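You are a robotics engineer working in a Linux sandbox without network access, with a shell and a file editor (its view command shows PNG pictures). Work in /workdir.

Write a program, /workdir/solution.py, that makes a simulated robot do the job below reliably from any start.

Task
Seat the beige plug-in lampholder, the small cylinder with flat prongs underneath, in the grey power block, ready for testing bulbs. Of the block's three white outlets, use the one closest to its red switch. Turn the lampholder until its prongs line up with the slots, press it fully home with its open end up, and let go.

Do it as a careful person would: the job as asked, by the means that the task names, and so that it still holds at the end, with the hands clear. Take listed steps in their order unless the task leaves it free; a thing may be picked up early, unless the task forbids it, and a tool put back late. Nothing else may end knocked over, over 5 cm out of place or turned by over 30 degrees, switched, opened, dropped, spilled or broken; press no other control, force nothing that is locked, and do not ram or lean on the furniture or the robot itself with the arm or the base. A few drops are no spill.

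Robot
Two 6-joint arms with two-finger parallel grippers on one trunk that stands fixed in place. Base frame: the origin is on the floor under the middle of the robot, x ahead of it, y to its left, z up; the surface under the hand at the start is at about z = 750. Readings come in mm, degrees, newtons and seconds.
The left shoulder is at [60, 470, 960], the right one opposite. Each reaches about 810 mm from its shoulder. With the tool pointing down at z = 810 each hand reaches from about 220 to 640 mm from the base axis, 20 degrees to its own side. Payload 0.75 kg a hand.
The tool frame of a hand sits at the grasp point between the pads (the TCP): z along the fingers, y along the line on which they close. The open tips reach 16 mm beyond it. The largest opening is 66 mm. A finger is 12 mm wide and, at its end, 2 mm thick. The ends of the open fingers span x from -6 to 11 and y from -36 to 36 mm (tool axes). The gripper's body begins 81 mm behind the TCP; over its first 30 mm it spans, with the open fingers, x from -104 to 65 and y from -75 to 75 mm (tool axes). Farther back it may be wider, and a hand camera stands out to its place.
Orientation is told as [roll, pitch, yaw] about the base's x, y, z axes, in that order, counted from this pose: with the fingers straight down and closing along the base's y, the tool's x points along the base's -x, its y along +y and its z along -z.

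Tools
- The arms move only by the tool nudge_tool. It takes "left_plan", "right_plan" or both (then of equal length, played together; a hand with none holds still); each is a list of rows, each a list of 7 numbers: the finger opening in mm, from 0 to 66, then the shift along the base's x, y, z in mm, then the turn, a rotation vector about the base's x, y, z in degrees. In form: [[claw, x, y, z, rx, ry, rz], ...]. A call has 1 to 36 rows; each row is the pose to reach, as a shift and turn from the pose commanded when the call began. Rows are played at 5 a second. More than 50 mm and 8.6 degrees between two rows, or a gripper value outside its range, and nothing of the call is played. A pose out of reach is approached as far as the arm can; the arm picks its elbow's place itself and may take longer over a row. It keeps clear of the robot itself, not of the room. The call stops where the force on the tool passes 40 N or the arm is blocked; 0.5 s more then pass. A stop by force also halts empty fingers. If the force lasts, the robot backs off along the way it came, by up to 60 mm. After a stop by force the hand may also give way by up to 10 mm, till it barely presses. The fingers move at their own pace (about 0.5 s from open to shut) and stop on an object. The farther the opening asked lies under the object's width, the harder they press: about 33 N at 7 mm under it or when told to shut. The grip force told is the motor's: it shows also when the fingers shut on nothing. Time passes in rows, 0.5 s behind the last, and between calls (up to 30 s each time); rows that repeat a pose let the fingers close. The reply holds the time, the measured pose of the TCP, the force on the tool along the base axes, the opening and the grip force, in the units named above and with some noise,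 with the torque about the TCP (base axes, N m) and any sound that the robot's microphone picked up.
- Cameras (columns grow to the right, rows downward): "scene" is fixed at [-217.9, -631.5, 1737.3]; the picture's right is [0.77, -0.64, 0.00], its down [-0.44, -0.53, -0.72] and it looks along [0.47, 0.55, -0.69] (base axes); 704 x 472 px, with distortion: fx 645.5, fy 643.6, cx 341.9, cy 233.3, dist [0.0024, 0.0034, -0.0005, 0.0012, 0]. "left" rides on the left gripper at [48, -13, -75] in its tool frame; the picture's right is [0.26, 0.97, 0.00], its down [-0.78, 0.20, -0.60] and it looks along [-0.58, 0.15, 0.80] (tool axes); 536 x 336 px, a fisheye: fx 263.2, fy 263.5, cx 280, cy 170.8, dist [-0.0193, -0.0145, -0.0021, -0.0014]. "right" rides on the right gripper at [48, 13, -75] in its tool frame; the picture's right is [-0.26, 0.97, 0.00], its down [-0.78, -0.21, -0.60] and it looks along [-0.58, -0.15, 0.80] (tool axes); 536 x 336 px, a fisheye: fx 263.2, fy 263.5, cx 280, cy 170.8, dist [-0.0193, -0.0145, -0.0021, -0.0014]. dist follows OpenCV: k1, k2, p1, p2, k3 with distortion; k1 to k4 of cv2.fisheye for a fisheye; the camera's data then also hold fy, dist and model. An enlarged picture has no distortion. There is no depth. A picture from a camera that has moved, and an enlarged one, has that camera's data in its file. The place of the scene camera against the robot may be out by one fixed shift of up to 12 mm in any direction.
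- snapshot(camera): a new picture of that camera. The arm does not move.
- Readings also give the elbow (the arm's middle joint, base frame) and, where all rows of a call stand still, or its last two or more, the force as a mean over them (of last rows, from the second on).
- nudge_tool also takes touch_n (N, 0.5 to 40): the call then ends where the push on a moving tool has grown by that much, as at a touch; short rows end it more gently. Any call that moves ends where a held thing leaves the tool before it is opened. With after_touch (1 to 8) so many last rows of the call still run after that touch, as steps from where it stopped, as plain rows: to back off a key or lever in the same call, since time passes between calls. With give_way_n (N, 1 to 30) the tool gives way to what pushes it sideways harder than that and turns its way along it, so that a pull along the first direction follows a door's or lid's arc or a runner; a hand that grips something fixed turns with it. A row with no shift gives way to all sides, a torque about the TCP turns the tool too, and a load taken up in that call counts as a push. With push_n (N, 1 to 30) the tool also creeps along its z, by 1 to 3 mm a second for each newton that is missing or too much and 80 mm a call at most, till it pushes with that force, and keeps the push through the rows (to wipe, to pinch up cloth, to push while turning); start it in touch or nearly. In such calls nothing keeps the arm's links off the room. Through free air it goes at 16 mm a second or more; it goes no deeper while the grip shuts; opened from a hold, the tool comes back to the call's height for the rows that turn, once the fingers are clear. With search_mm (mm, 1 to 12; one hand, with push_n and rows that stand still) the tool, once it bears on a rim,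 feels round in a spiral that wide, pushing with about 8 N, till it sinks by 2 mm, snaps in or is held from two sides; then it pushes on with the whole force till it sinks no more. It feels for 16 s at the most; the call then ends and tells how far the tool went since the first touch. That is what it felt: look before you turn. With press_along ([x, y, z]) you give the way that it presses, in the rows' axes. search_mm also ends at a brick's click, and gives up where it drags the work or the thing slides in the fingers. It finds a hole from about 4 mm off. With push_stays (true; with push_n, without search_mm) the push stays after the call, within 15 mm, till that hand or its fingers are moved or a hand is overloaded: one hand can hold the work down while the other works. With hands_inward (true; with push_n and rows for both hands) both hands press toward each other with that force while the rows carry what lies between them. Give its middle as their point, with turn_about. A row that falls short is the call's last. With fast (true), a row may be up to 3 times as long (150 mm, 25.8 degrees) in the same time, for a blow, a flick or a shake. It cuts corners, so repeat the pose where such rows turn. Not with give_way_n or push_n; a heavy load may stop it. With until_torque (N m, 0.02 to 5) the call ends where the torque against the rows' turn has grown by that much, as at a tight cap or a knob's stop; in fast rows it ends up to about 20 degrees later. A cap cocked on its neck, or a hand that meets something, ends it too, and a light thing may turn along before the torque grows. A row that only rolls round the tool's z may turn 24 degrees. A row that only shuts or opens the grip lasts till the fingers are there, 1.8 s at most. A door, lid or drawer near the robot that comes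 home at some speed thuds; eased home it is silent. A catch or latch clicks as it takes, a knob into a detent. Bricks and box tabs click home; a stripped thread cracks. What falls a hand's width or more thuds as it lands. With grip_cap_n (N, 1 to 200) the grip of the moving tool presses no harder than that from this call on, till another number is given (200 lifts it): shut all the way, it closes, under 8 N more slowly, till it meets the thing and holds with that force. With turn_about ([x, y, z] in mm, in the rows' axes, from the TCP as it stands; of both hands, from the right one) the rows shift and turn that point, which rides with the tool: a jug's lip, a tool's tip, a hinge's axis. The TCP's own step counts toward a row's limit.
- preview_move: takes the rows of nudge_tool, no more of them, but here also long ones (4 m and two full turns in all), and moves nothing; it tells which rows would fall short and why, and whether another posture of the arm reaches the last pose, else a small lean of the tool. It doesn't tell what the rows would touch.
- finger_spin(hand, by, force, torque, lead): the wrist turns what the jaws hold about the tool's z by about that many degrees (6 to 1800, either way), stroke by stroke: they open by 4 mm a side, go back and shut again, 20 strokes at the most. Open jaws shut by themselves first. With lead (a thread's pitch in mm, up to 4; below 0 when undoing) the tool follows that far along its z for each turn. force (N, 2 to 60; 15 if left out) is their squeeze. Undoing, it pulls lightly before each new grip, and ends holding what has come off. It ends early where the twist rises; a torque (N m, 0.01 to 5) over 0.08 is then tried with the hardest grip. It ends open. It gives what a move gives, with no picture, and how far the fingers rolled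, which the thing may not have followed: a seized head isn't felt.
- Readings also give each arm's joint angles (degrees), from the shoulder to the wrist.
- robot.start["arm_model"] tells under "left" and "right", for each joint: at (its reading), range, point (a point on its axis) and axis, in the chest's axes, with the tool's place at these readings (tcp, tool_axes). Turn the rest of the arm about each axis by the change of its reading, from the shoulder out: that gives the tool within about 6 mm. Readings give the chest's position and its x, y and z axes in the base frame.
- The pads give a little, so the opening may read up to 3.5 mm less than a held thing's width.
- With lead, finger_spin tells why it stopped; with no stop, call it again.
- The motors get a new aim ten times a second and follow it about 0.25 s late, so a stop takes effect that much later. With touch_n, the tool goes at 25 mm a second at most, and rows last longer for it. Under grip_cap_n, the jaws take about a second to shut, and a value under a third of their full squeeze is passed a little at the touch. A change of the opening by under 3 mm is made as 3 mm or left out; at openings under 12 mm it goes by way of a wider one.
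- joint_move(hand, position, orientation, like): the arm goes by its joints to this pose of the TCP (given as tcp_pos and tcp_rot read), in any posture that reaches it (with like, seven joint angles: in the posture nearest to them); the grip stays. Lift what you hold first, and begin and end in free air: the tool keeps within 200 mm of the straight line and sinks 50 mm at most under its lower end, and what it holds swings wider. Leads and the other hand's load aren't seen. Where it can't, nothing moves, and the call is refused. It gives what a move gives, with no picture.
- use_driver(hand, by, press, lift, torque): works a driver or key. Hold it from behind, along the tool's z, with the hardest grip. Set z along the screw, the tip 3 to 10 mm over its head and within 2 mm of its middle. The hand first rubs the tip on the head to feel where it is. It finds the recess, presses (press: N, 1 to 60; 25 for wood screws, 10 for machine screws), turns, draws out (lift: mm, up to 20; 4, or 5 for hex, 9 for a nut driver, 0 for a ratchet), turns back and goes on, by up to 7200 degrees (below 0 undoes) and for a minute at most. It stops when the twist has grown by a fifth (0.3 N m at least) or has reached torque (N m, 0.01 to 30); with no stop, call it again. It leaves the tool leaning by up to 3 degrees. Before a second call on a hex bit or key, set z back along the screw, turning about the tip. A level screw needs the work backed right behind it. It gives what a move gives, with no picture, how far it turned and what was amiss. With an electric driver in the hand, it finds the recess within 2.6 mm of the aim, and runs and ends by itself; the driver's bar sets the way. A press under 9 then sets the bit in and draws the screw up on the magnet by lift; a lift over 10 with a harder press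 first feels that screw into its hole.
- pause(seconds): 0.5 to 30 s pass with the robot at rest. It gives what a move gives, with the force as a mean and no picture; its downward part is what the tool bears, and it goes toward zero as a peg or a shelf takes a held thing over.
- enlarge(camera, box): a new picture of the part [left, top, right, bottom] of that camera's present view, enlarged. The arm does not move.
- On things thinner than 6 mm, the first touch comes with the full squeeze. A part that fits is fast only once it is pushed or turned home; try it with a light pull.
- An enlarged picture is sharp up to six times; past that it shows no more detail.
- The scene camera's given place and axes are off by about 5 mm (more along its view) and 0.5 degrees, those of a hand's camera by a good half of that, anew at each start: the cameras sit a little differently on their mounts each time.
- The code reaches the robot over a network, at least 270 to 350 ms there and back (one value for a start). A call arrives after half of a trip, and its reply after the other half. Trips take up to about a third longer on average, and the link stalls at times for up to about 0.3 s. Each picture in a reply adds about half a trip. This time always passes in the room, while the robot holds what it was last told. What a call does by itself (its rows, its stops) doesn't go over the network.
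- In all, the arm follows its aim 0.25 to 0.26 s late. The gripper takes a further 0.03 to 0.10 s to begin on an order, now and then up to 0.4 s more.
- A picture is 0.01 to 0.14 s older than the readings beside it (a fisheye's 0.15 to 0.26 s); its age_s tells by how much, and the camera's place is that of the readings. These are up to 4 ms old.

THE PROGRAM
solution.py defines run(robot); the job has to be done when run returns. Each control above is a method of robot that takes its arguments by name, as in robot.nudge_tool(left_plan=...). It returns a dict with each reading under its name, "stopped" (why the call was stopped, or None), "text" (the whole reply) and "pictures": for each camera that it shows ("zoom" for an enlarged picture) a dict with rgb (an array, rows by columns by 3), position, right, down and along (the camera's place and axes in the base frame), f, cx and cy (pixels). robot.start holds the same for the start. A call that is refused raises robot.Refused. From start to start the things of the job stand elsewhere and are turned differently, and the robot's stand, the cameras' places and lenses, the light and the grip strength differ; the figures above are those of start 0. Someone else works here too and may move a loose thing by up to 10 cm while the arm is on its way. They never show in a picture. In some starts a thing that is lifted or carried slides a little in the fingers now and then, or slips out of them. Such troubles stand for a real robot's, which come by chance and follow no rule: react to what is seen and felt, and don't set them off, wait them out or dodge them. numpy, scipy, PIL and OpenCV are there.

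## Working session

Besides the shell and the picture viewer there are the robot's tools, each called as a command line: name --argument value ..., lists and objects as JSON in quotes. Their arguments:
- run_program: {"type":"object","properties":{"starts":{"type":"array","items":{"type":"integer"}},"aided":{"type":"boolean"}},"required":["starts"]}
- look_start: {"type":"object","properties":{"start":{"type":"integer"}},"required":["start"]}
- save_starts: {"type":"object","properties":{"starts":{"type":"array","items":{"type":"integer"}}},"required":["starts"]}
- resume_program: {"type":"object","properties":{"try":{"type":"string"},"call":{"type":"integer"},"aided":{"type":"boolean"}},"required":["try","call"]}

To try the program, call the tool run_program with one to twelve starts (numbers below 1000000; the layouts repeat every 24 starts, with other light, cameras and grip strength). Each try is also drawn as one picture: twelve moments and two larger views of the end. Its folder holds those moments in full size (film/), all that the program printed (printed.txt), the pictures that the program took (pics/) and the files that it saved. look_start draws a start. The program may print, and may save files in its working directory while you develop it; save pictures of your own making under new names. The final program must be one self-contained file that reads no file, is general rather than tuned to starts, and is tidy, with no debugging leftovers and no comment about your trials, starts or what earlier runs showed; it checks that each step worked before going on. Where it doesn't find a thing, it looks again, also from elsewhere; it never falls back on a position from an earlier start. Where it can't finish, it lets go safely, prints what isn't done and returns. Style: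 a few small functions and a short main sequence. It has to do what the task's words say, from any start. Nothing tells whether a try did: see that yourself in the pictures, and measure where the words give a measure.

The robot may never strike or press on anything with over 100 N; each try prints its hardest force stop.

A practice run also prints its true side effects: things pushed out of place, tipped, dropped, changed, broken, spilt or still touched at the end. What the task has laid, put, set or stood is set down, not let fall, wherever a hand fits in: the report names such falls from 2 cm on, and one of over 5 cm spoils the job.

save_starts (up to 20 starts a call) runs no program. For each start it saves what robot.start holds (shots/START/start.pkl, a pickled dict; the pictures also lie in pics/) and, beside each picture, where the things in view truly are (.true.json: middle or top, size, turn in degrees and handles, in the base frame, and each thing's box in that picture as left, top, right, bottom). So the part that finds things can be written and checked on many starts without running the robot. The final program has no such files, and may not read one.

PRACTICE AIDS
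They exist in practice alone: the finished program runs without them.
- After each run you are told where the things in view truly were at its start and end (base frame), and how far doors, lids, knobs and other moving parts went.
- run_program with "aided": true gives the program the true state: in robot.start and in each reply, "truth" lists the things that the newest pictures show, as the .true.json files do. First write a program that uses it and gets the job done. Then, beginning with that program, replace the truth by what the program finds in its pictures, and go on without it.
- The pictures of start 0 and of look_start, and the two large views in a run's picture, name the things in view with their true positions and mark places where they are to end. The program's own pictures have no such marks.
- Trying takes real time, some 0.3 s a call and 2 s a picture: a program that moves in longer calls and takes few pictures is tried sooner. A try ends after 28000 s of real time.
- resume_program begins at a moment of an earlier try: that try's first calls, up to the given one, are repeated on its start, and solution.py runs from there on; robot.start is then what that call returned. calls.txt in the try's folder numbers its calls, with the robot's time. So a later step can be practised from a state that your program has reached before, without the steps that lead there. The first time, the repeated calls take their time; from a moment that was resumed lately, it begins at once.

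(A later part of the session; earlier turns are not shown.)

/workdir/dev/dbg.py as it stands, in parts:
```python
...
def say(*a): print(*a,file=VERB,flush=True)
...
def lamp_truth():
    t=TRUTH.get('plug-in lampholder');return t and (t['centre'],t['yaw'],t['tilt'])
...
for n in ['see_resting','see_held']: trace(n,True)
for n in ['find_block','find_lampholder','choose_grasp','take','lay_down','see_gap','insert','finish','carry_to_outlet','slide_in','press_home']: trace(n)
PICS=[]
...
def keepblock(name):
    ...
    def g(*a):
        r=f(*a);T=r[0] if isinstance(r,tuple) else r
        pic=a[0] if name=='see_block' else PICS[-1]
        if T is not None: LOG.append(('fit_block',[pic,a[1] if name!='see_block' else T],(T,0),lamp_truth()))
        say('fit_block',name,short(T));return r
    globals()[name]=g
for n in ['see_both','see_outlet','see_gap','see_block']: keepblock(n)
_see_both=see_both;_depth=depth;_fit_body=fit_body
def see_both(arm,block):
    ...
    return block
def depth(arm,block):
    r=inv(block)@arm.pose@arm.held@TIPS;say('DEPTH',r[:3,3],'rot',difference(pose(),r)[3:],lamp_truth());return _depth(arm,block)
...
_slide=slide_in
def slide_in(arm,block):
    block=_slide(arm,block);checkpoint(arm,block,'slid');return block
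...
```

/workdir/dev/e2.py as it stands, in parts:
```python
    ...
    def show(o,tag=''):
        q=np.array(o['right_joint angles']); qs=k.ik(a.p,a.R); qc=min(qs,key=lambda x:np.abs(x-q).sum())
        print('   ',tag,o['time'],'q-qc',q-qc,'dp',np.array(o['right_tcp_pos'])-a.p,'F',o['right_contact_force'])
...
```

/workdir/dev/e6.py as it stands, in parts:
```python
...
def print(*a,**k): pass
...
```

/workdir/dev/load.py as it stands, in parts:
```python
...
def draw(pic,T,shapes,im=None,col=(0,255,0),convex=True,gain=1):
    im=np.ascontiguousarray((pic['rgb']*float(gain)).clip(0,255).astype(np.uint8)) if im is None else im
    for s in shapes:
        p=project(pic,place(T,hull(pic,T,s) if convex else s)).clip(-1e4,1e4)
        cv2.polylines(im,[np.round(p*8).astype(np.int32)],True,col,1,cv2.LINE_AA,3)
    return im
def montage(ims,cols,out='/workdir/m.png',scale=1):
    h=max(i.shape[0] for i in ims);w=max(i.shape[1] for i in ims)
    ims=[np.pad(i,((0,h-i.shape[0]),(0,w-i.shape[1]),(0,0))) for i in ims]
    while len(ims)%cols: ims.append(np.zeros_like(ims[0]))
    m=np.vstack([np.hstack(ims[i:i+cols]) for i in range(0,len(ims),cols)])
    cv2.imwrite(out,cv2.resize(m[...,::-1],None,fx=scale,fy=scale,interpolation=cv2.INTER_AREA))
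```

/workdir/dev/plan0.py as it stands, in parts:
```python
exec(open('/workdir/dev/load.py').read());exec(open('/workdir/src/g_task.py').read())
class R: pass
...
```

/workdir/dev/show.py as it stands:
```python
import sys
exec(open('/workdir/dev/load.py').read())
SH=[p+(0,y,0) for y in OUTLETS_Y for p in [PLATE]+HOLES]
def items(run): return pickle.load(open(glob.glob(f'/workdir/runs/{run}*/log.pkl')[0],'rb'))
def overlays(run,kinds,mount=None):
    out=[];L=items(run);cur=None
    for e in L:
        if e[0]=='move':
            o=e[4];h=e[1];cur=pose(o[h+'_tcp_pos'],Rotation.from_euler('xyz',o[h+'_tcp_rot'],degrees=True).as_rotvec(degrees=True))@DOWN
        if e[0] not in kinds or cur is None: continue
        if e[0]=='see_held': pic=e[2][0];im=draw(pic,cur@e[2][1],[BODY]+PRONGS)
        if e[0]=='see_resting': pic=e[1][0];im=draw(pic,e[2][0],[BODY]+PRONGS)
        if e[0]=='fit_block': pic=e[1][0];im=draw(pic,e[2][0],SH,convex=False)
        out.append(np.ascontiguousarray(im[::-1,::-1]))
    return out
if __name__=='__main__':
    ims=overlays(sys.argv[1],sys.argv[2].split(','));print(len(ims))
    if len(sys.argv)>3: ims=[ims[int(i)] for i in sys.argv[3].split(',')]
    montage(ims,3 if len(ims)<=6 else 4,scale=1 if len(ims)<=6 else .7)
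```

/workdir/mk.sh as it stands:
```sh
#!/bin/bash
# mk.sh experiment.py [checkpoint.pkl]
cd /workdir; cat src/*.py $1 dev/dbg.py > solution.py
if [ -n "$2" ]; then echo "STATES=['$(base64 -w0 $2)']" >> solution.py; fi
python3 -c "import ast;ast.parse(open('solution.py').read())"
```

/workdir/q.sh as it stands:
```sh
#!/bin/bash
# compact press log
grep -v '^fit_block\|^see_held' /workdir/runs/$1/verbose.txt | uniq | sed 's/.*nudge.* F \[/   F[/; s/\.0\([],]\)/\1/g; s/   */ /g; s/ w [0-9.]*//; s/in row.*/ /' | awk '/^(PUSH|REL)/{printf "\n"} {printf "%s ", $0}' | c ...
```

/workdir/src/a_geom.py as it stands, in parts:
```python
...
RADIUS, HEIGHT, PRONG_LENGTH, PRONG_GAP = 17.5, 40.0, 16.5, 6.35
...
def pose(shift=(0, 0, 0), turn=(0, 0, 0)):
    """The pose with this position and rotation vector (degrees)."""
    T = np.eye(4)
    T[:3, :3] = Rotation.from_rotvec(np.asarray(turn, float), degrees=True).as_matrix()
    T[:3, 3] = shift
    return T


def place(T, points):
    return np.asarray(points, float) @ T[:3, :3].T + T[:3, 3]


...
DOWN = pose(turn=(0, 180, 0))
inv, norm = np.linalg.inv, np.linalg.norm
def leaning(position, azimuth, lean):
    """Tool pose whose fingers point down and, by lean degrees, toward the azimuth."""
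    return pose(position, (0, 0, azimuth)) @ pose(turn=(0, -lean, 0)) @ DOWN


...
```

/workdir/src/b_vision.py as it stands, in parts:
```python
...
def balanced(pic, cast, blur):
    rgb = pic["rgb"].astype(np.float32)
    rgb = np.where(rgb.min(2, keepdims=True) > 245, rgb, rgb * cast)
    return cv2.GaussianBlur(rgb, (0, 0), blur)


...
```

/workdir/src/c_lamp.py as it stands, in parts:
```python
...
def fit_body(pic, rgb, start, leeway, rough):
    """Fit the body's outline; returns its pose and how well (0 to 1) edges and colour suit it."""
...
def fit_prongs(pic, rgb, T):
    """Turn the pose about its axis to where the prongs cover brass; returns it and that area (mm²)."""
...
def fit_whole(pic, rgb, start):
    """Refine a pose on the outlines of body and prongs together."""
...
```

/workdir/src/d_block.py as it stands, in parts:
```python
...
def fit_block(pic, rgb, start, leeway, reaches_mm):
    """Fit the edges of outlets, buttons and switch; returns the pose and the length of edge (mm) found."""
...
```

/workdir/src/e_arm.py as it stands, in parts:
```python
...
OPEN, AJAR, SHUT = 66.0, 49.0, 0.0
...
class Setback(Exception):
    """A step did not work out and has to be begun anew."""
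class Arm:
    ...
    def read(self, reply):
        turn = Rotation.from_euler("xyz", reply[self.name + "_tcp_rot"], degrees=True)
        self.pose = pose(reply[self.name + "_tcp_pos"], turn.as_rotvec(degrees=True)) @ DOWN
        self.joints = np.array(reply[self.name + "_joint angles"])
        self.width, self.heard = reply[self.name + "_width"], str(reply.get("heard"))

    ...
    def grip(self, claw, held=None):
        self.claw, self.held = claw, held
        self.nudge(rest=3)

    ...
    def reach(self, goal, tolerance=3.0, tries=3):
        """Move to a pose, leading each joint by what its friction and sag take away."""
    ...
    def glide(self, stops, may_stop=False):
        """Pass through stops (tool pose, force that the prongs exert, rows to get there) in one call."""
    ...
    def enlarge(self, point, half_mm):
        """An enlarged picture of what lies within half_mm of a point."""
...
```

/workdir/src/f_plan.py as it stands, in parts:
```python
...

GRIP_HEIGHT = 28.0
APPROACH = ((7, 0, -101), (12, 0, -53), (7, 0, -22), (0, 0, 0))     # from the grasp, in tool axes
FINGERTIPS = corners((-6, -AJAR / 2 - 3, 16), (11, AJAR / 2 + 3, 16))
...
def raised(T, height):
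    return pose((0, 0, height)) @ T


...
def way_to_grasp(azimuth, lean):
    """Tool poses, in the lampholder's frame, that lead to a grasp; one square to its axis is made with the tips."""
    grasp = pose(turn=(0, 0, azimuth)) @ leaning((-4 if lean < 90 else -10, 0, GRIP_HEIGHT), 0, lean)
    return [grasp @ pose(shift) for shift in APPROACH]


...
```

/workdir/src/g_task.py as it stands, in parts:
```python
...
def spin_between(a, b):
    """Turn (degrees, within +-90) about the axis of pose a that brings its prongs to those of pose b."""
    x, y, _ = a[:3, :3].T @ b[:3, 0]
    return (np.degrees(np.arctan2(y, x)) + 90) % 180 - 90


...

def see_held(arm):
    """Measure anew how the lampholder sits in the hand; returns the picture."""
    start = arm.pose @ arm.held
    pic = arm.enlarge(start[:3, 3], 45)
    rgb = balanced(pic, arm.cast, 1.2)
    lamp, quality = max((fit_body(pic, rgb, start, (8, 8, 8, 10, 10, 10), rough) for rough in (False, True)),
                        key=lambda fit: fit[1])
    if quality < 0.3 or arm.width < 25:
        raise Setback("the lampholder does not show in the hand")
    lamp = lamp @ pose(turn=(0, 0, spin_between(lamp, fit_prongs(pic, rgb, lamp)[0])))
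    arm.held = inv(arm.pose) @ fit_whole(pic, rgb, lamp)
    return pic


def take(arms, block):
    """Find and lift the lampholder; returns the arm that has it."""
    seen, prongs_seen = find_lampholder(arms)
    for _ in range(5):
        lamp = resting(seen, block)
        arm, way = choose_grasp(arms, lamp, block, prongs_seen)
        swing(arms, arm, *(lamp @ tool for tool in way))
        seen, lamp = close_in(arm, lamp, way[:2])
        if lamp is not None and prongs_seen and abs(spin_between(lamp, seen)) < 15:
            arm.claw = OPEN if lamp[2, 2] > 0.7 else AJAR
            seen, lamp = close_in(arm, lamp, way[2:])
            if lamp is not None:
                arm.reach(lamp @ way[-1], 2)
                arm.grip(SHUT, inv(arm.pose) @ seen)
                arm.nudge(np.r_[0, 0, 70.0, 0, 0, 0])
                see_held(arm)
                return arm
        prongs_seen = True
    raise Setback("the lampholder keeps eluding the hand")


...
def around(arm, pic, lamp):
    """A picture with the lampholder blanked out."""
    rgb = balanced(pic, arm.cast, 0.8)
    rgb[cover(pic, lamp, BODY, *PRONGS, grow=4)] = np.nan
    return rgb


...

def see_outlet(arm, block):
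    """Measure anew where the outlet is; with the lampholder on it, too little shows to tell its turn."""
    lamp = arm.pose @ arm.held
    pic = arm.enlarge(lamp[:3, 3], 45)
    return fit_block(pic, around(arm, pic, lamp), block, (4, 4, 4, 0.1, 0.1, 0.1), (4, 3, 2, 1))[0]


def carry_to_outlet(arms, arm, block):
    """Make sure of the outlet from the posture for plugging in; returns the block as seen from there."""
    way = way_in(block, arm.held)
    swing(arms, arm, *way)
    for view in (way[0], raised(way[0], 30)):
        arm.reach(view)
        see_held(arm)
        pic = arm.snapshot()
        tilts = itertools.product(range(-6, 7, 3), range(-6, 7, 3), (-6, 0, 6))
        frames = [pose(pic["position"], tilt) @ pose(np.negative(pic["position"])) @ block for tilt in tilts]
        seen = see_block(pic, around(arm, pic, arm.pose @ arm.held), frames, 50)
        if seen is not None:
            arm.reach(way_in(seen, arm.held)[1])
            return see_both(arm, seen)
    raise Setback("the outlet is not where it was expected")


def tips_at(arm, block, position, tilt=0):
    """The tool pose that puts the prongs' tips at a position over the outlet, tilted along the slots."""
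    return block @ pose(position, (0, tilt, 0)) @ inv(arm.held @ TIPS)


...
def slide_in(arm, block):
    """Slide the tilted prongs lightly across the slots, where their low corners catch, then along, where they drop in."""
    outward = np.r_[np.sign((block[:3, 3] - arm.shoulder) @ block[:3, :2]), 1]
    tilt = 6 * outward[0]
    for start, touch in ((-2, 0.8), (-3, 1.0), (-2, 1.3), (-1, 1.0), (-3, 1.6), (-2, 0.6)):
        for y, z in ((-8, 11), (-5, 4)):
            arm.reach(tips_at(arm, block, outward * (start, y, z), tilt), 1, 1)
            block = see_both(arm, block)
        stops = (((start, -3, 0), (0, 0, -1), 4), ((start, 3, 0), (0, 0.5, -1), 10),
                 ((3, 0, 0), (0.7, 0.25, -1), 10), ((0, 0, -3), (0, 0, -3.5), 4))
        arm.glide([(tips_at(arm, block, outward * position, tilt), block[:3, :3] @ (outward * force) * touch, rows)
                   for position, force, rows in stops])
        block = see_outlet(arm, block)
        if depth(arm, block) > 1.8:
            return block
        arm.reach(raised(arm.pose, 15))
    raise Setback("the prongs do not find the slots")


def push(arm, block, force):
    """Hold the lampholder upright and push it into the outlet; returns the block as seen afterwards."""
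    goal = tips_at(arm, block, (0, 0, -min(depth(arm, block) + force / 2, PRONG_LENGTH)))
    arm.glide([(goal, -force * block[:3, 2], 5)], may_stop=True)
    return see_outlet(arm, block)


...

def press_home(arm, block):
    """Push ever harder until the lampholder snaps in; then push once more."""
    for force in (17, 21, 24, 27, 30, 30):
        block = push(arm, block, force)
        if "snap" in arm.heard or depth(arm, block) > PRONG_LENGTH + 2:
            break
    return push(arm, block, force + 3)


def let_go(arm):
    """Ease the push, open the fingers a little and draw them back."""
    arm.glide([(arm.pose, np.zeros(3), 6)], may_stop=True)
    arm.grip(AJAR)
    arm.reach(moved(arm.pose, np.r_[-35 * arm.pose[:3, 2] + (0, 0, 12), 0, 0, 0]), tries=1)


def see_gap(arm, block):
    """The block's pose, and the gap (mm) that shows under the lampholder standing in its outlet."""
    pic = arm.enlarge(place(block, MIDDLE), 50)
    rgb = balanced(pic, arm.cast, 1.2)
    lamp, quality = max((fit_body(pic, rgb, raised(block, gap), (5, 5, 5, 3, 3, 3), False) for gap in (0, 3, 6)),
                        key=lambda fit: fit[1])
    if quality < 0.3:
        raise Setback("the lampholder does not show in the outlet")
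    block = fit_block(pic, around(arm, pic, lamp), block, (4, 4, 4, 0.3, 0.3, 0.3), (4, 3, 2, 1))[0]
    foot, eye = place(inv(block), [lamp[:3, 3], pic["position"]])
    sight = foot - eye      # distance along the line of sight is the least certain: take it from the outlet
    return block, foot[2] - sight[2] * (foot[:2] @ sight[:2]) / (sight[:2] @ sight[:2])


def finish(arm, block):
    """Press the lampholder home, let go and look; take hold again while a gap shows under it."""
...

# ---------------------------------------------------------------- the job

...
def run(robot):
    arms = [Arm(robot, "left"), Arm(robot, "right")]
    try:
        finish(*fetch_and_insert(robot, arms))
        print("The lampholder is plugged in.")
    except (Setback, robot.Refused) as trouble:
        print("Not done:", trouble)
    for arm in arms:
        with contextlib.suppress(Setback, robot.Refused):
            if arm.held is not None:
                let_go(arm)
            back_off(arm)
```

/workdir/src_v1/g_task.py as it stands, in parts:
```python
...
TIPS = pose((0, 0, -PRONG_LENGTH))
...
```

```bash
cd /workdir && ./q.sh 031_start1 330; ls runs/031_start1/pics | tr '\n' ' '
```

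```text
DEPTH [-0.1 -1.2 -4.4] rot [-2.4 5.4 -2.2] ([493, -44, 814], 89, 6) 
PUSH 3 off [4.1 0.6 0. ] steer [0. 0. 0.]  F[2.7, 1.7, 7.7]  DEPTH [ 0.1 -1.5 -10.1] rot [-0.3 0.7 -0.3] ([491, -43, 814], 91, 4) 
PUSH 7 off [ 0.7 -1.3 0. ] steer [-0.4 0.8 0. ]  F[-6.9, -6.2, 13.4]  DEPTH [ 0.6 -0. -10.9] rot [-0.1 0.1 -0.5] ([491, -42, 813], 91, 6) 
PUSH 11 off [0.6 0. 0. ] steer [-0.8 0.8 0. ]  F[-9.1, -6.7, 18.4]  DEPTH [ 0.7 -0.1 -11. ] rot [-0.2 -0.1 -0.3] ([491, -42, 813], 91, 7)  F[-4.7, -2.9, 6.3]   F[0.2, 1.6, -0.9]   F[13.7, 9.9, -9.7]  see_gap [[485.6 -36.6 788.1] z[ 2. 1. 100.] yaw92] 3.02  F[-14.5, -9.2, 5]   F[10.3, 5.5, -7.7]   F[-0.3, 1.8, 4.4]  see_gap SETBA

117_zoom.json 117_zoom.png 118_zoom.json 118_zoom.png 120_zoom.json 120_zoom.png 122_zoom.json 122_zoom.png 124_zoom.json 124_zoom.png 129_zoom.json 129_zoom.png 134_zoom.json 134_zoom.png 
```

```bash
cd /workdir && python3 - <<'E'
import cv2,numpy as np
ims=[cv2.imread(f'runs/031_start1/pics/{n}_zoom.png') for n in (117,118,120,124,129,134)]
ims=[cv2.resize(i[::-1,::-1],(420,420)) for i in ims]
cv2.imwrite('m.png',np.vstack([np.hstack(ims[:3]),np.hstack(ims[3:])]))
E
grep 'nudge\|see_held' runs/031_start1/verbose.txt | head -5 | sed 's/   */ /g'| cut -c1-200
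```

```text
see_held pic [[24.3 -4.8 12.1] z[-89. 0. -45.] yaw166] truth ([493.0, -44.0, 814.0], 89.0, 6)
 2 nudge r 154.6 step [ 0. -3.7 -0.2 -2.2 3.2 -5.3 2.3] -> [483.6, -36.5, 822.3] [3.3, -61.9, 81.8] F [2.7, 1.7, 7.7] w 33.6 
 4 nudge r 157.0 step [ 0. -2.3 1.2 -11.9 -1. -0.1 0. ] -> [483.6, -35.1, 821.5] [2.1, -62.2, 82.7] F [-6.9, -6.2, 13.4] w 33.6 
 6 nudge r 159.5 step [ 0. -0.5 -2.4 -7.5 -0.9 0. 0.2] -> [483.6, -35.1, 821.3] [1.7, -62.1, 83.3] F [-9.1, -6.7, 18.4] w 33.6 
 8 nudge r 162.3 step [ 0. 5.4 5.5 24. 2.6 -0.7 -0.4] -> [483.7, -34.9, 821.2] [2.4, -62.0, 82.6] F [-4.7, -2.9, 6.3] w 33.6 
```

View /workdir/m.png

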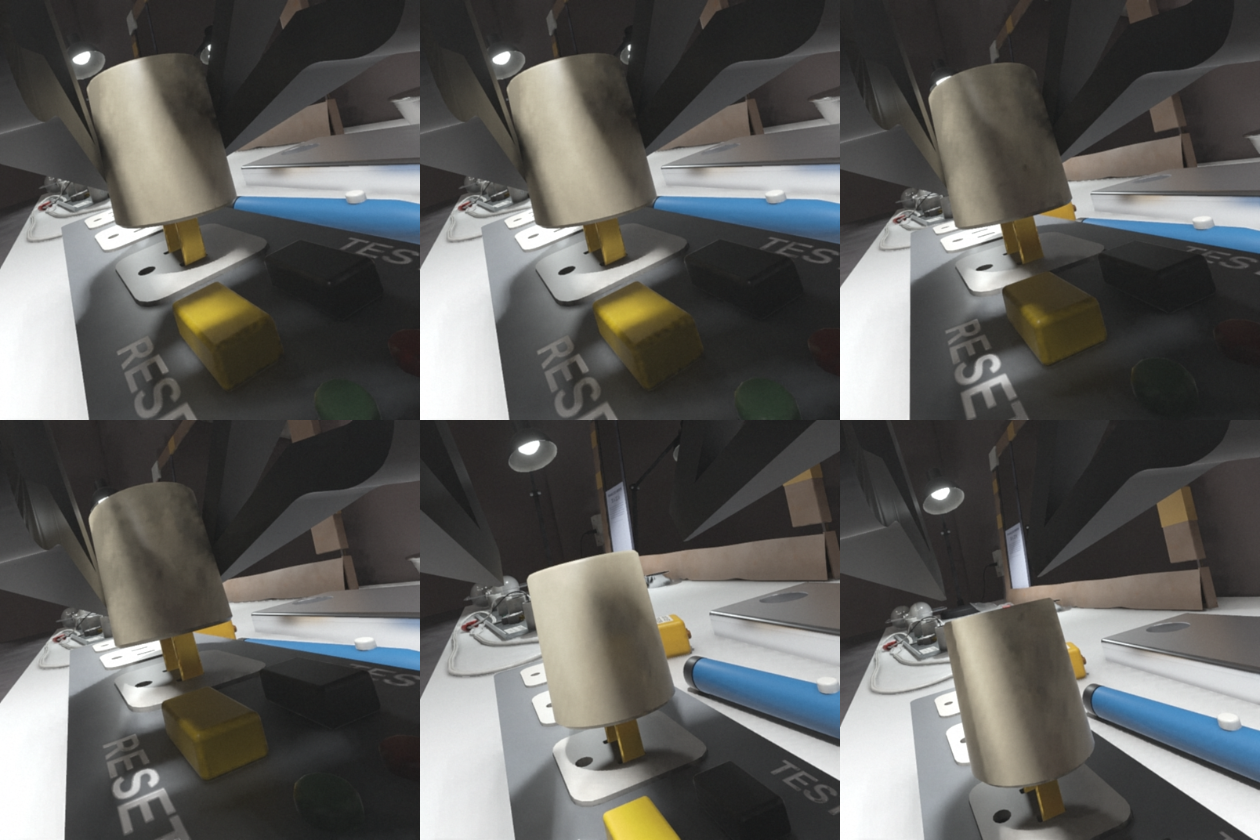

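```bash
cd /workdir && cat dev/load.py; cat > dev/t4.py <<'E'
exec(open('/workdir/dev/load.py').read())
import sys
run=sys.argv[1]
L=pickle.load(open(f'runs/{run}/log.pkl','rb'))
ds,i,block=pickle.load(open(sys.argv[2],'rb'))
cur=ds[i]['pose'];held=ds[i]['held'];cast=ds[i]['cast']
np.set_printoptions(suppress=True,precision=1)
print('held',place(held,(0,0,28)),held[:3,2])
for e in L:
    if e[0]=='move':
        o=e[4];h=e[1];cur=pose(o[h+'_tcp_pos'],Rotation.from_euler('xyz',o[h+'_tcp_rot'],degrees=True).as_rotvec(degrees=True))@DOWN
    if e[0]=='fit_block':
        pic=e[1][0];rgb=balanced(pic,cast,1.2)
        lamp,q=max((fit_body(pic,rgb,cur@held,(8,8,8,10,10,10),r) for r in (False,True)),key=lambda f:f[1])
        H=inv(cur)@lamp;r=inv(e[2][0])@lamp
        print(round(pic['f']),'q%.2f'%q,'grip pt in tool',place(H,(0,0,28)),H[:3,2]*100,'| in block',r[:3,3],r[:3,2]*100,e[3])
E
python3 dev/t4.py 031_start1 runs/029_start1/slid.pkl;  python3 dev/t4.py 030_start1 runs/029_start1/slid.pkl
```

```text
import pickle,glob,time
for f in sorted(glob.glob('/workdir/src/[a-f]_*.py')): exec(open(f).read())
np.set_printoptions(suppress=True,precision=2,linewidth=200)
def draw(pic,T,shapes,im=None,col=(0,255,0),convex=True,gain=1):
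    im=np.ascontiguousarray((pic['rgb']*float(gain)).clip(0,255).astype(np.uint8)) if im is None else im
    for s in shapes:
        p=project(pic,place(T,hull(pic,T,s) if convex else s)).clip(-1e4,1e4)
        cv2.polylines(im,[np.round(p*8).astype(np.int32)],True,col,1,cv2.LINE_AA,3)
    return im
def montage(ims,cols,out='/workdir/m.png',scale=1):
    h=max(i.shape[0] for i in ims);w=max(i.shape[1] for i in ims)
    ims=[np.pad(i,((0,h-i.shape[0]),(0,w-i.shape[1]),(0,0))) for i in ims]
    while len(ims)%cols: ims.append(np.zeros_like(ims[0]))
    m=np.vstack([np.hstack(ims[i:i+cols]) for i in range(0,len(ims),cols)])
    cv2.imwrite(out,cv2.resize(m[...,::-1],None,fx=scale,fy=scale,interpolation=cv2.INTER_AREA))
held [-0.4 -5.   1. ] [-0.9 -0.  -0.5]
389 q0.81 grip pt in tool [-7.3 -5.   0.4] [-90.5   0.8 -42.6] | in block [ 1.2  1.5 11.9] [ 0.7  3.4 99.9] ([491.0, -43.0, 814.0], 91.0, 4)
389 q0.80 grip pt in tool [-7.6 -4.9  0.9] [-92.1   0.9 -38.9] | in block [ 1.2  2.4 11.2] [ 0.1  7.1 99.8] ([491.0, -42.0, 813.0], 91.0, 6)
389 q0.82 grip pt in tool [-7.5 -4.8  1. ] [-92.2   1.  -38.7] | in block [ 1.1  2.3 11. ] [-0.3  7.6 99.7] ([491.0, -42.0, 813.0], 91.0, 7)
509 q0.18 grip pt in tool [-0.4 -4.9  1. ] [-88.   -3.1 -47.3] | in block [ -2.1 -27.6  35. ] [ 2.7 -2.8 99.9] ([491.0, -42.0, 813.0], 90.0, 6)
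held [-0.4 -5.   1. ] [-0.9 -0.  -0.5]
406 q0.82 grip pt in tool [-6.3 -5.  -0.5] [-87.4   0.7 -48.5] | in block [0.7 1.1 7.1] [ -0.9   1.2 100. ] ([491.0, -44.0, 809.0], 89.0, 3)
406 q0.78 grip pt in tool [-6.6 -4.8 -0.1] [-88.    0.6 -47.6] | in block [0.9 2.  6. ] [ -1.9   2.  100. ] ([490.0, -44.0, 808.0], 89.0, 3)
406 q0.82 grip pt in tool [-6.5 -4.9 -0.4] [-87.9   0.5 -47.8] | in block [0.7 1.6 6.1] [-2.   2.5 99.9] ([490.0, -44.0, 808.0], 89.0, 3)
406 q0.78 grip pt in tool [-6.4 -5.  -0.2] [-87.6   0.5 -48.3] | in block [0.8 1.9 5.4] [-2.9  1.6 99.9] ([490.0, -44.0, 808.0], 89.0, 3)
406 q0.82 grip pt in tool [-6.3 -5.  -0.6] [-87.3   0.6 -48.7] | in block [0.7 1.5 4.9] [ -2.3   1.4 100. ] ([490.0, -44.0, 807.0], 89.0, 3)
406 q0.79 grip pt in tool [-6.5 -5.1 -0.5] [-87.1   0.6 -49.2] | in block [0.8 1.6 4.9] [ -2.8   1.2 100. ] ([490.0, -44.0, 807.0], 89.0, 3)
406 q0.81 grip pt in tool [-6.6 -5.1 -0.8] [-87.    0.  -49.3] | in block [0.8 1.5 4.8] [ -2.7   1.2 100. ] ([490.0, -44.0, 807.0], 89.0, 3)
406 q0.64 grip pt in tool [-5.8 -4.8 -1.7] [-84.6  -1.  -53.4] | in block [ 0.5 -0.4  1.7] [-3.  -2.3 99.9] ([490.0, -46.0, 803.0], 89.0, 2)
406 q0.64 grip pt in tool [-6.3 -5.1 -1.6] [-84.2  -1.4 -53.9] | in block [ 0.4 -0.1  1.3] [-2.6 -2.8 99.9] ([490.0, -46.0, 803.0], 89.0, 2)
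406 q0.64 grip pt in tool [-6.6 -5.5 -1.2] [-84.9  -1.4 -52.8] | in block [0.6 0.3 1.1] [ -2.2  -1.3 100. ] ([490.0, -45.0, 803.0], 89.0, 1)
406 q0.59 grip pt in tool [-7.3 -6.  -1.3] [-85.7  -3.7 -51.4] | in block [0.8 0.  0.7] [  0.1   0.3 100. ] ([491.0, -45.0, 802.0], 89.0, 0)
406 q0.60 grip pt in tool [-7.4 -6.1 -1.1] [-85.8  -4.1 -51.1] | in block [0.8 0.1 0.7] [  0.2   0.7 100. ] ([491.0, -45.0, 802.0], 89.0, 0)
520 q0.11 grip pt in tool [-0.5 -5.9  1.2] [-87.   -6.6 -48.9] | in block [  2.3 -26.   42.9] [  0.4   0.5 100. ] ([491.0, -45.0, 803.0], 89.0, 0)
```

```bash
cd /workdir && awk '/^lay_down/{f=1} f' runs/029_start1/verbose.txt | grep 'fit_block\|^see_held' | sed 's/   */ /g; s/\.0\([],]\)/\1/g' | cut -c1-140; python3 dev/show.py 029_start1 fit_block -7,-6,-5,-4,-2,-1
```

```text
fit_block see_block [[502.4 -65.3 785.8] z[ -7. 4. 100.] yaw89]
see_held pic [[22.2 -3.6 19.5] z[-80. -2. -60.] yaw-9] truth ([388, -13, 811], -104, 89)
see_held pic [[22.7 -5.1 18.5] z[-79. -0. -61.] yaw166] truth ([453, -126, 856], 93, 3)
fit_block see_block [[492.7 -31.1 777.5] z[ -5. 6. 100.] yaw88]
see_held pic [[23.2 -5.3 18. ] z[-79. 0. -61.] yaw162] truth ([487, -59, 822], 90, 6)
fit_block see_both [[491.5 -30.1 779.2] z[-4. 11. 99.] yaw86]
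see_held pic [[23.2 -4.8 17.6] z[-79. 0. -61.] yaw163] truth ([489, -41, 821], 85, 7)
fit_block see_both [[492.7 -30.1 777.9] z[-1. 11. 99.] yaw88]
see_held pic [[22.6 -4.9 17.9] z[-79. 0. -61.] yaw163] truth ([494, -36, 819], 89, 7)
fit_block see_both [[491.2 -33.3 778.8] z[ 1. 11. 99.] yaw90]
fit_block see_outlet [[490.5 -34.8 780.4] z[ 1. 11. 99.] yaw90]
see_held pic [[24.1 -4.9 14.4] z[-87. -0. -50.] yaw161] truth ([490, -47, 824], 90, 15)
fit_block see_both [[489.5 -39.1 786.2] z[ 1. 3. 100.] yaw91]
see_held pic [[24. -4.7 14.7] z[-87. -1. -49.] yaw163] truth ([491, -52, 819], 90, 6)
fit_block see_both [[487.8 -37. 787.4] z[ 2. 1. 100.] yaw91]
fit_block see_outlet [[487.9 -37. 787.6] z[ 2. 1. 100.] yaw91]
11
```

View /workdir/m.png

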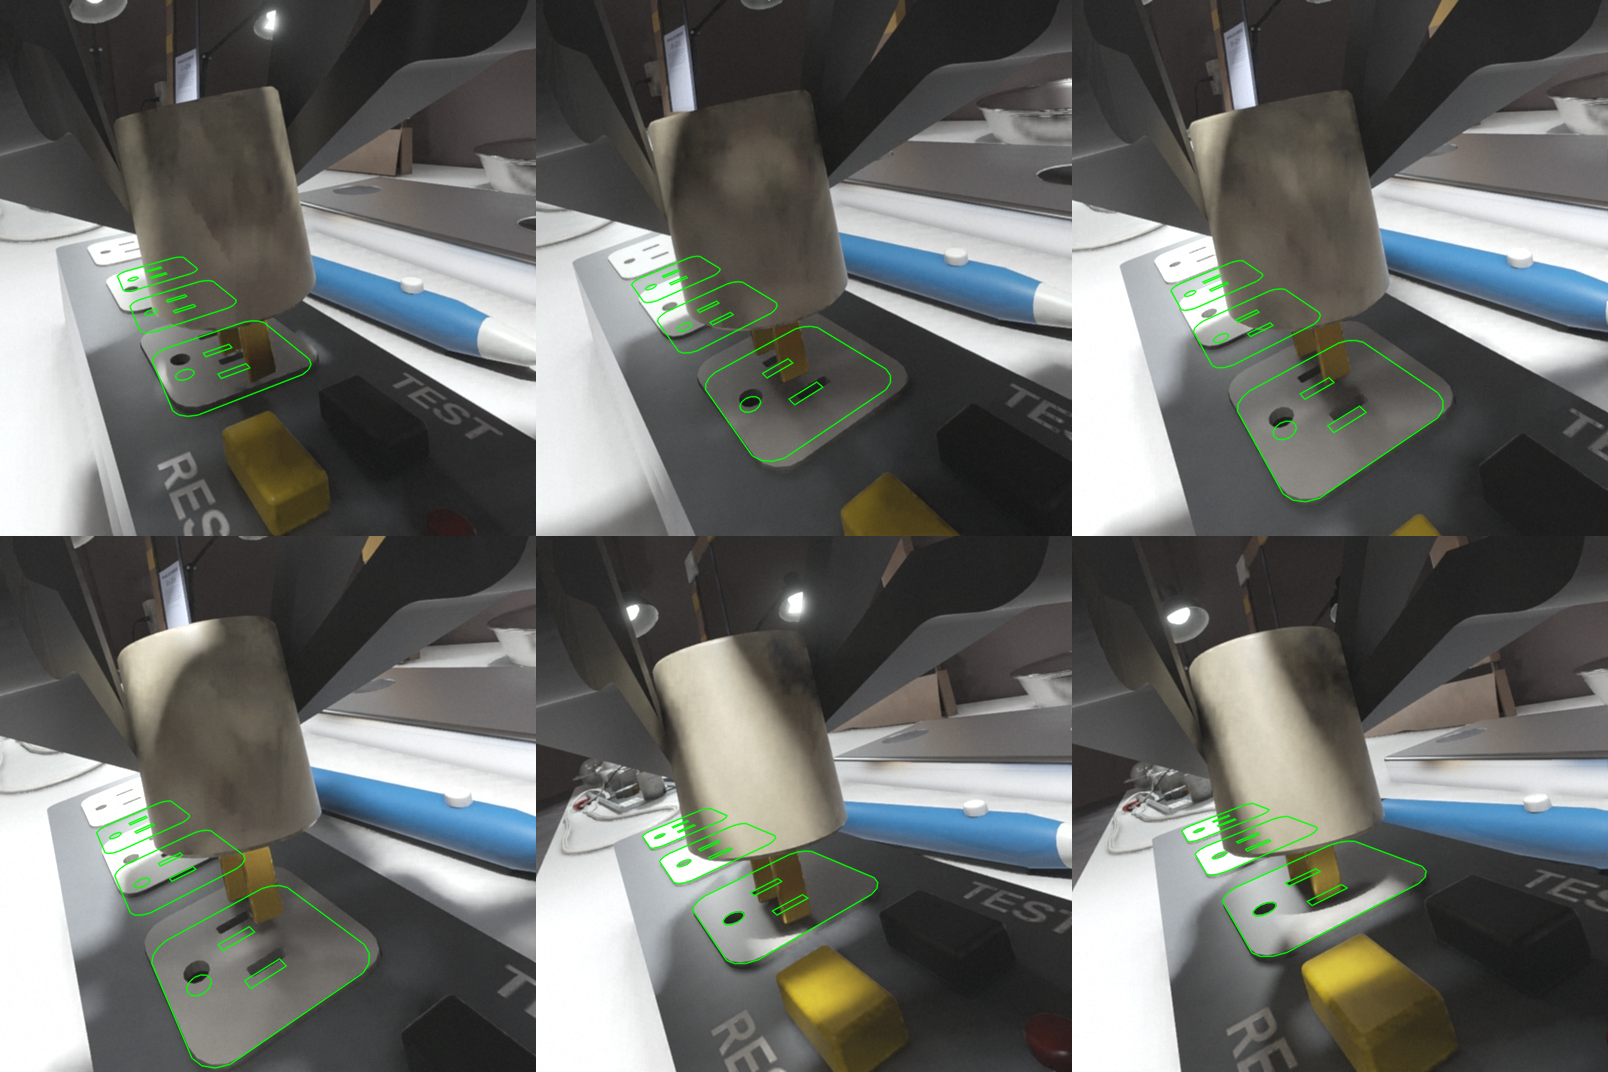

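```bash
cd /workdir && cat > dev/t5.py <<'E'
exec(open('/workdir/dev/show.py').read())
L=items('029_start1');e=[e for e in L if e[0]=='fit_block'][-8]
im=draw(e[1][0],e[2][0],SH,convex=False)[::-1,::-1]
montage([np.ascontiguousarray(im)],1,scale=2)
E
sed -i 's/^if __name__==.__main__.:/if sys.argv[0].endswith("show.py"):/' dev/show.py; python3 dev/t5.py
```

```text
(no output)
```

View /workdir/m.png

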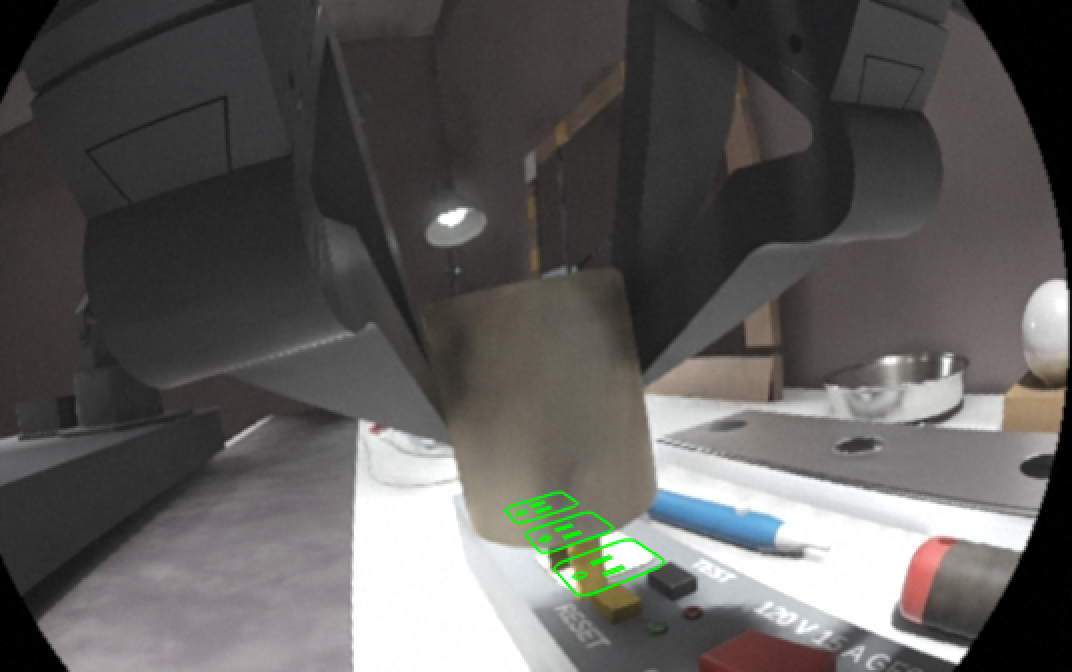

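```bash
cd /workdir && python3 - <<'E'
s=open('src/g_task.py').read()
a=s.index('def see_held(arm):');b=s.index('def take(')
s=s[:a]+'''def see_near(arm, start):
    """A close picture, and in it the pose of the lampholder, which is known to within some mm."""
    pic = arm.enlarge(start[:3, 3], 45)
    rgb = balanced(pic, arm.cast, 1.2)
    lamp, quality = max((fit_body(pic, rgb, start, (8, 8, 8, 10, 10, 10), rough) for rough in (False, True)),
                        key=lambda fit: fit[1])
    if quality < 0.3 or arm.held is not None and arm.width < 25:
        raise Setback("the lampholder does not show where it should be")
    return pic, lamp


def see_held(arm):
    """Measure anew how the lampholder sits in the hand; returns the picture."""
    pic, lamp = see_near(arm, arm.pose @ arm.held)
    rgb = balanced(pic, arm.cast, 1.2)
    lamp = lamp @ pose(turn=(0, 0, spin_between(lamp, fit_prongs(pic, rgb, lamp)[0])))
    arm.held = inv(arm.pose) @ fit_whole(pic, rgb, lamp)
    return pic


'''+s[b:]
a=s.index('def see_outlet(');b=s.index('def carry_to_outlet(')
s=s[:a]+'''def see_plugged(arm, block, lamp):
    """Measure anew where the block is and the lampholder on it; too little shows to tell their turns.

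    Returns both poses and how far (mm) the prongs are in their slots."""
    pic, seen = see_near(arm, lamp)
    block = fit_block(pic, around(arm, pic, seen), block, (4, 4, 4, 0.1, 0.1, 0.1), (4, 3, 2, 1))[0]
    foot, eye = place(inv(block), [seen[:3, 3], pic["position"]])
    sight = foot - eye      # distance along the line of sight is the least certain: take it from the outlet
    gap = foot[2] - sight[2] * (foot[:2] @ sight[:2]) / (sight[:2] @ sight[:2])
    lamp = pose(place(seen, GRIP) - place(lamp, GRIP)) @ lamp
    if arm.held is not None:
        arm.held = inv(arm.pose) @ lamp
    return block, lamp, PRONG_LENGTH - gap


'''+s[b:]
a=s.index('def depth(');b=s.index('def slide_in(')
s=s[:a]+s[b:]
s=s.replace('''        block = see_outlet(arm, block)
        if depth(arm, block) > 1.8:
''','''        block, _, depth = see_plugged(arm, block, arm.pose @ arm.held)
        if depth > 1.8:
''')
a=s.index('def push(');b=s.index('def let_go(')
s=s[:a]+'''def push(arm, block, forces):
    """Push with one force after another, steering the lampholder upright, until it is home.

    Returns the block as last seen and how far the prongs are in."""
    steer, home = np.zeros(3), False
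    for force in forces:
        tips = (inv(block) @ arm.pose @ arm.held @ TIPS)[:3, 3]
        arm.glide([(tips_at(arm, block, steer + (0, 0, tips[2] - 1.5)), -force * block[:3, 2], 4)], may_stop=True)
        block, lamp, depth = see_plugged(arm, block, arm.pose @ arm.held)
        steer -= 0.6 * place(inv(block) @ lamp, GRIP) * (1, 1, 0)
        if home:
            break
        home = "snap" in arm.heard
    return block, depth


def insert(arms, arm, block):
    """Get the prongs well into their slots; returns the block as that arm sees it."""
    block, depth = push(arm, slide_in(arm, carry_to_outlet(arms, arm, block)), (3, 6, 9, 12))
    if depth < 7:
        raise Setback("the prongs do not sink into the slots")
    return block


'''+s[b:]
a=s.index('def see_gap(');b=s.index('# ---------------------------------------------------------------- the job')
s=s[:a]+'''def press_home(arm, block):
    """Press the lampholder home, let go and look; take hold again while a gap shows under it."""
    held = arm.held
    for attempt in range(4):
        block, _ = push(arm, block, (15, 18, 21, 23, 25, 27, 29, 29))
        lamp = arm.pose @ arm.held
        let_go(arm)
        block, lamp, depth = see_plugged(arm, block, lamp)
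        if depth > PRONG_LENGTH - 1.5:
            return
        if attempt < 3:
            arm.reach(raised(block, PRONG_LENGTH - depth) @ inv(held), 2)
            arm.grip(SHUT, inv(arm.pose) @ raised(block, PRONG_LENGTH - depth))
    raise Setback("the lampholder does not go fully home")


'''+s[b:]
s=s.replace('finish(*fetch','press_home(*fetch')
open('src/g_task.py','w').write(s)
s=open('src/f_plan.py').read()
s=s.replace("GRIP_HEIGHT = 28.0\n","GRIP = np.array([0, 0, 28.0])\n").replace("leaning((-4 if lean < 90 else -10, 0, GRIP_HEIGHT), 0, lean)","leaning(GRIP - (4 if lean < 90 else 10, 0, 0), 0, lean)")
open('src/f_plan.py','w').write(s)

s=open('dev/dbg.py').read()
s=s.replace("'see_gap','insert','finish','carry_to_outlet','slide_in','press_home'","'insert','carry_to_outlet','slide_in','press_home'")
s=s.replace("for n in ['see_both','see_outlet','see_gap','see_block']","for n in ['see_both','see_plugged','see_block']")
s=s.replace("_see_both=see_both;_depth=depth;_fit_body=fit_body","_see_both=see_both;_plugged=see_plugged;_fit_body=fit_body")
a=s.index("def depth(");b=s.index("ARMS=[]")
s=s[:a]+'''def see_plugged(arm,block,lamp):
    block,lamp,d=_plugged(arm,block,lamp)
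    say('DEPTH %.1f'%d,'off',place(inv(block)@lamp,GRIP)[:2],'grip',place(inv(arm.pose)@lamp,GRIP),lamp_truth());return block,lamp,d
'''+s[b:]
s=s.replace("if T is not None: LOG.append(('fit_block',[pic,a[1] if name!='see_block' else T],(T,0),lamp_truth()))","if T is not None: LOG.append(('fit_block',[pic,a[1] if name!='see_block' else T]+([name,a[0].cast,None if a[0].held is None else a[0].pose@a[0].held] if name!='see_block' else [name,a[1]]),(T,0),lamp_truth()))")
open('dev/dbg.py','w').write(s)
E
grep -n GRIP_HEIGHT src/*.py; ./mk.sh /dev/null
cat > p.sh <<'E'
#!/bin/bash
# summary per run
for d in /workdir/runs/$1; do echo "== $(basename $d)"; grep -h '^REL\|^DEPTH\|HEARD\|SETBACK\|stopped\|^choose\|^lay_down\|^insert\|Error' $d/verbose.txt | sed 's/.*HEARD/HEARD/; s/ lag \[[^]]*\]//; s/\.0\([],]\)/\1/g; s/   */ /g; s/.*stopped/stopped/; s/(the readings.*//; s/\[ /[/g; s/^insert .*yaw.*/inserted/' | uniq | cut -c1-130 | tail -${2:-14}; done
E
```

```text
(no output)
```

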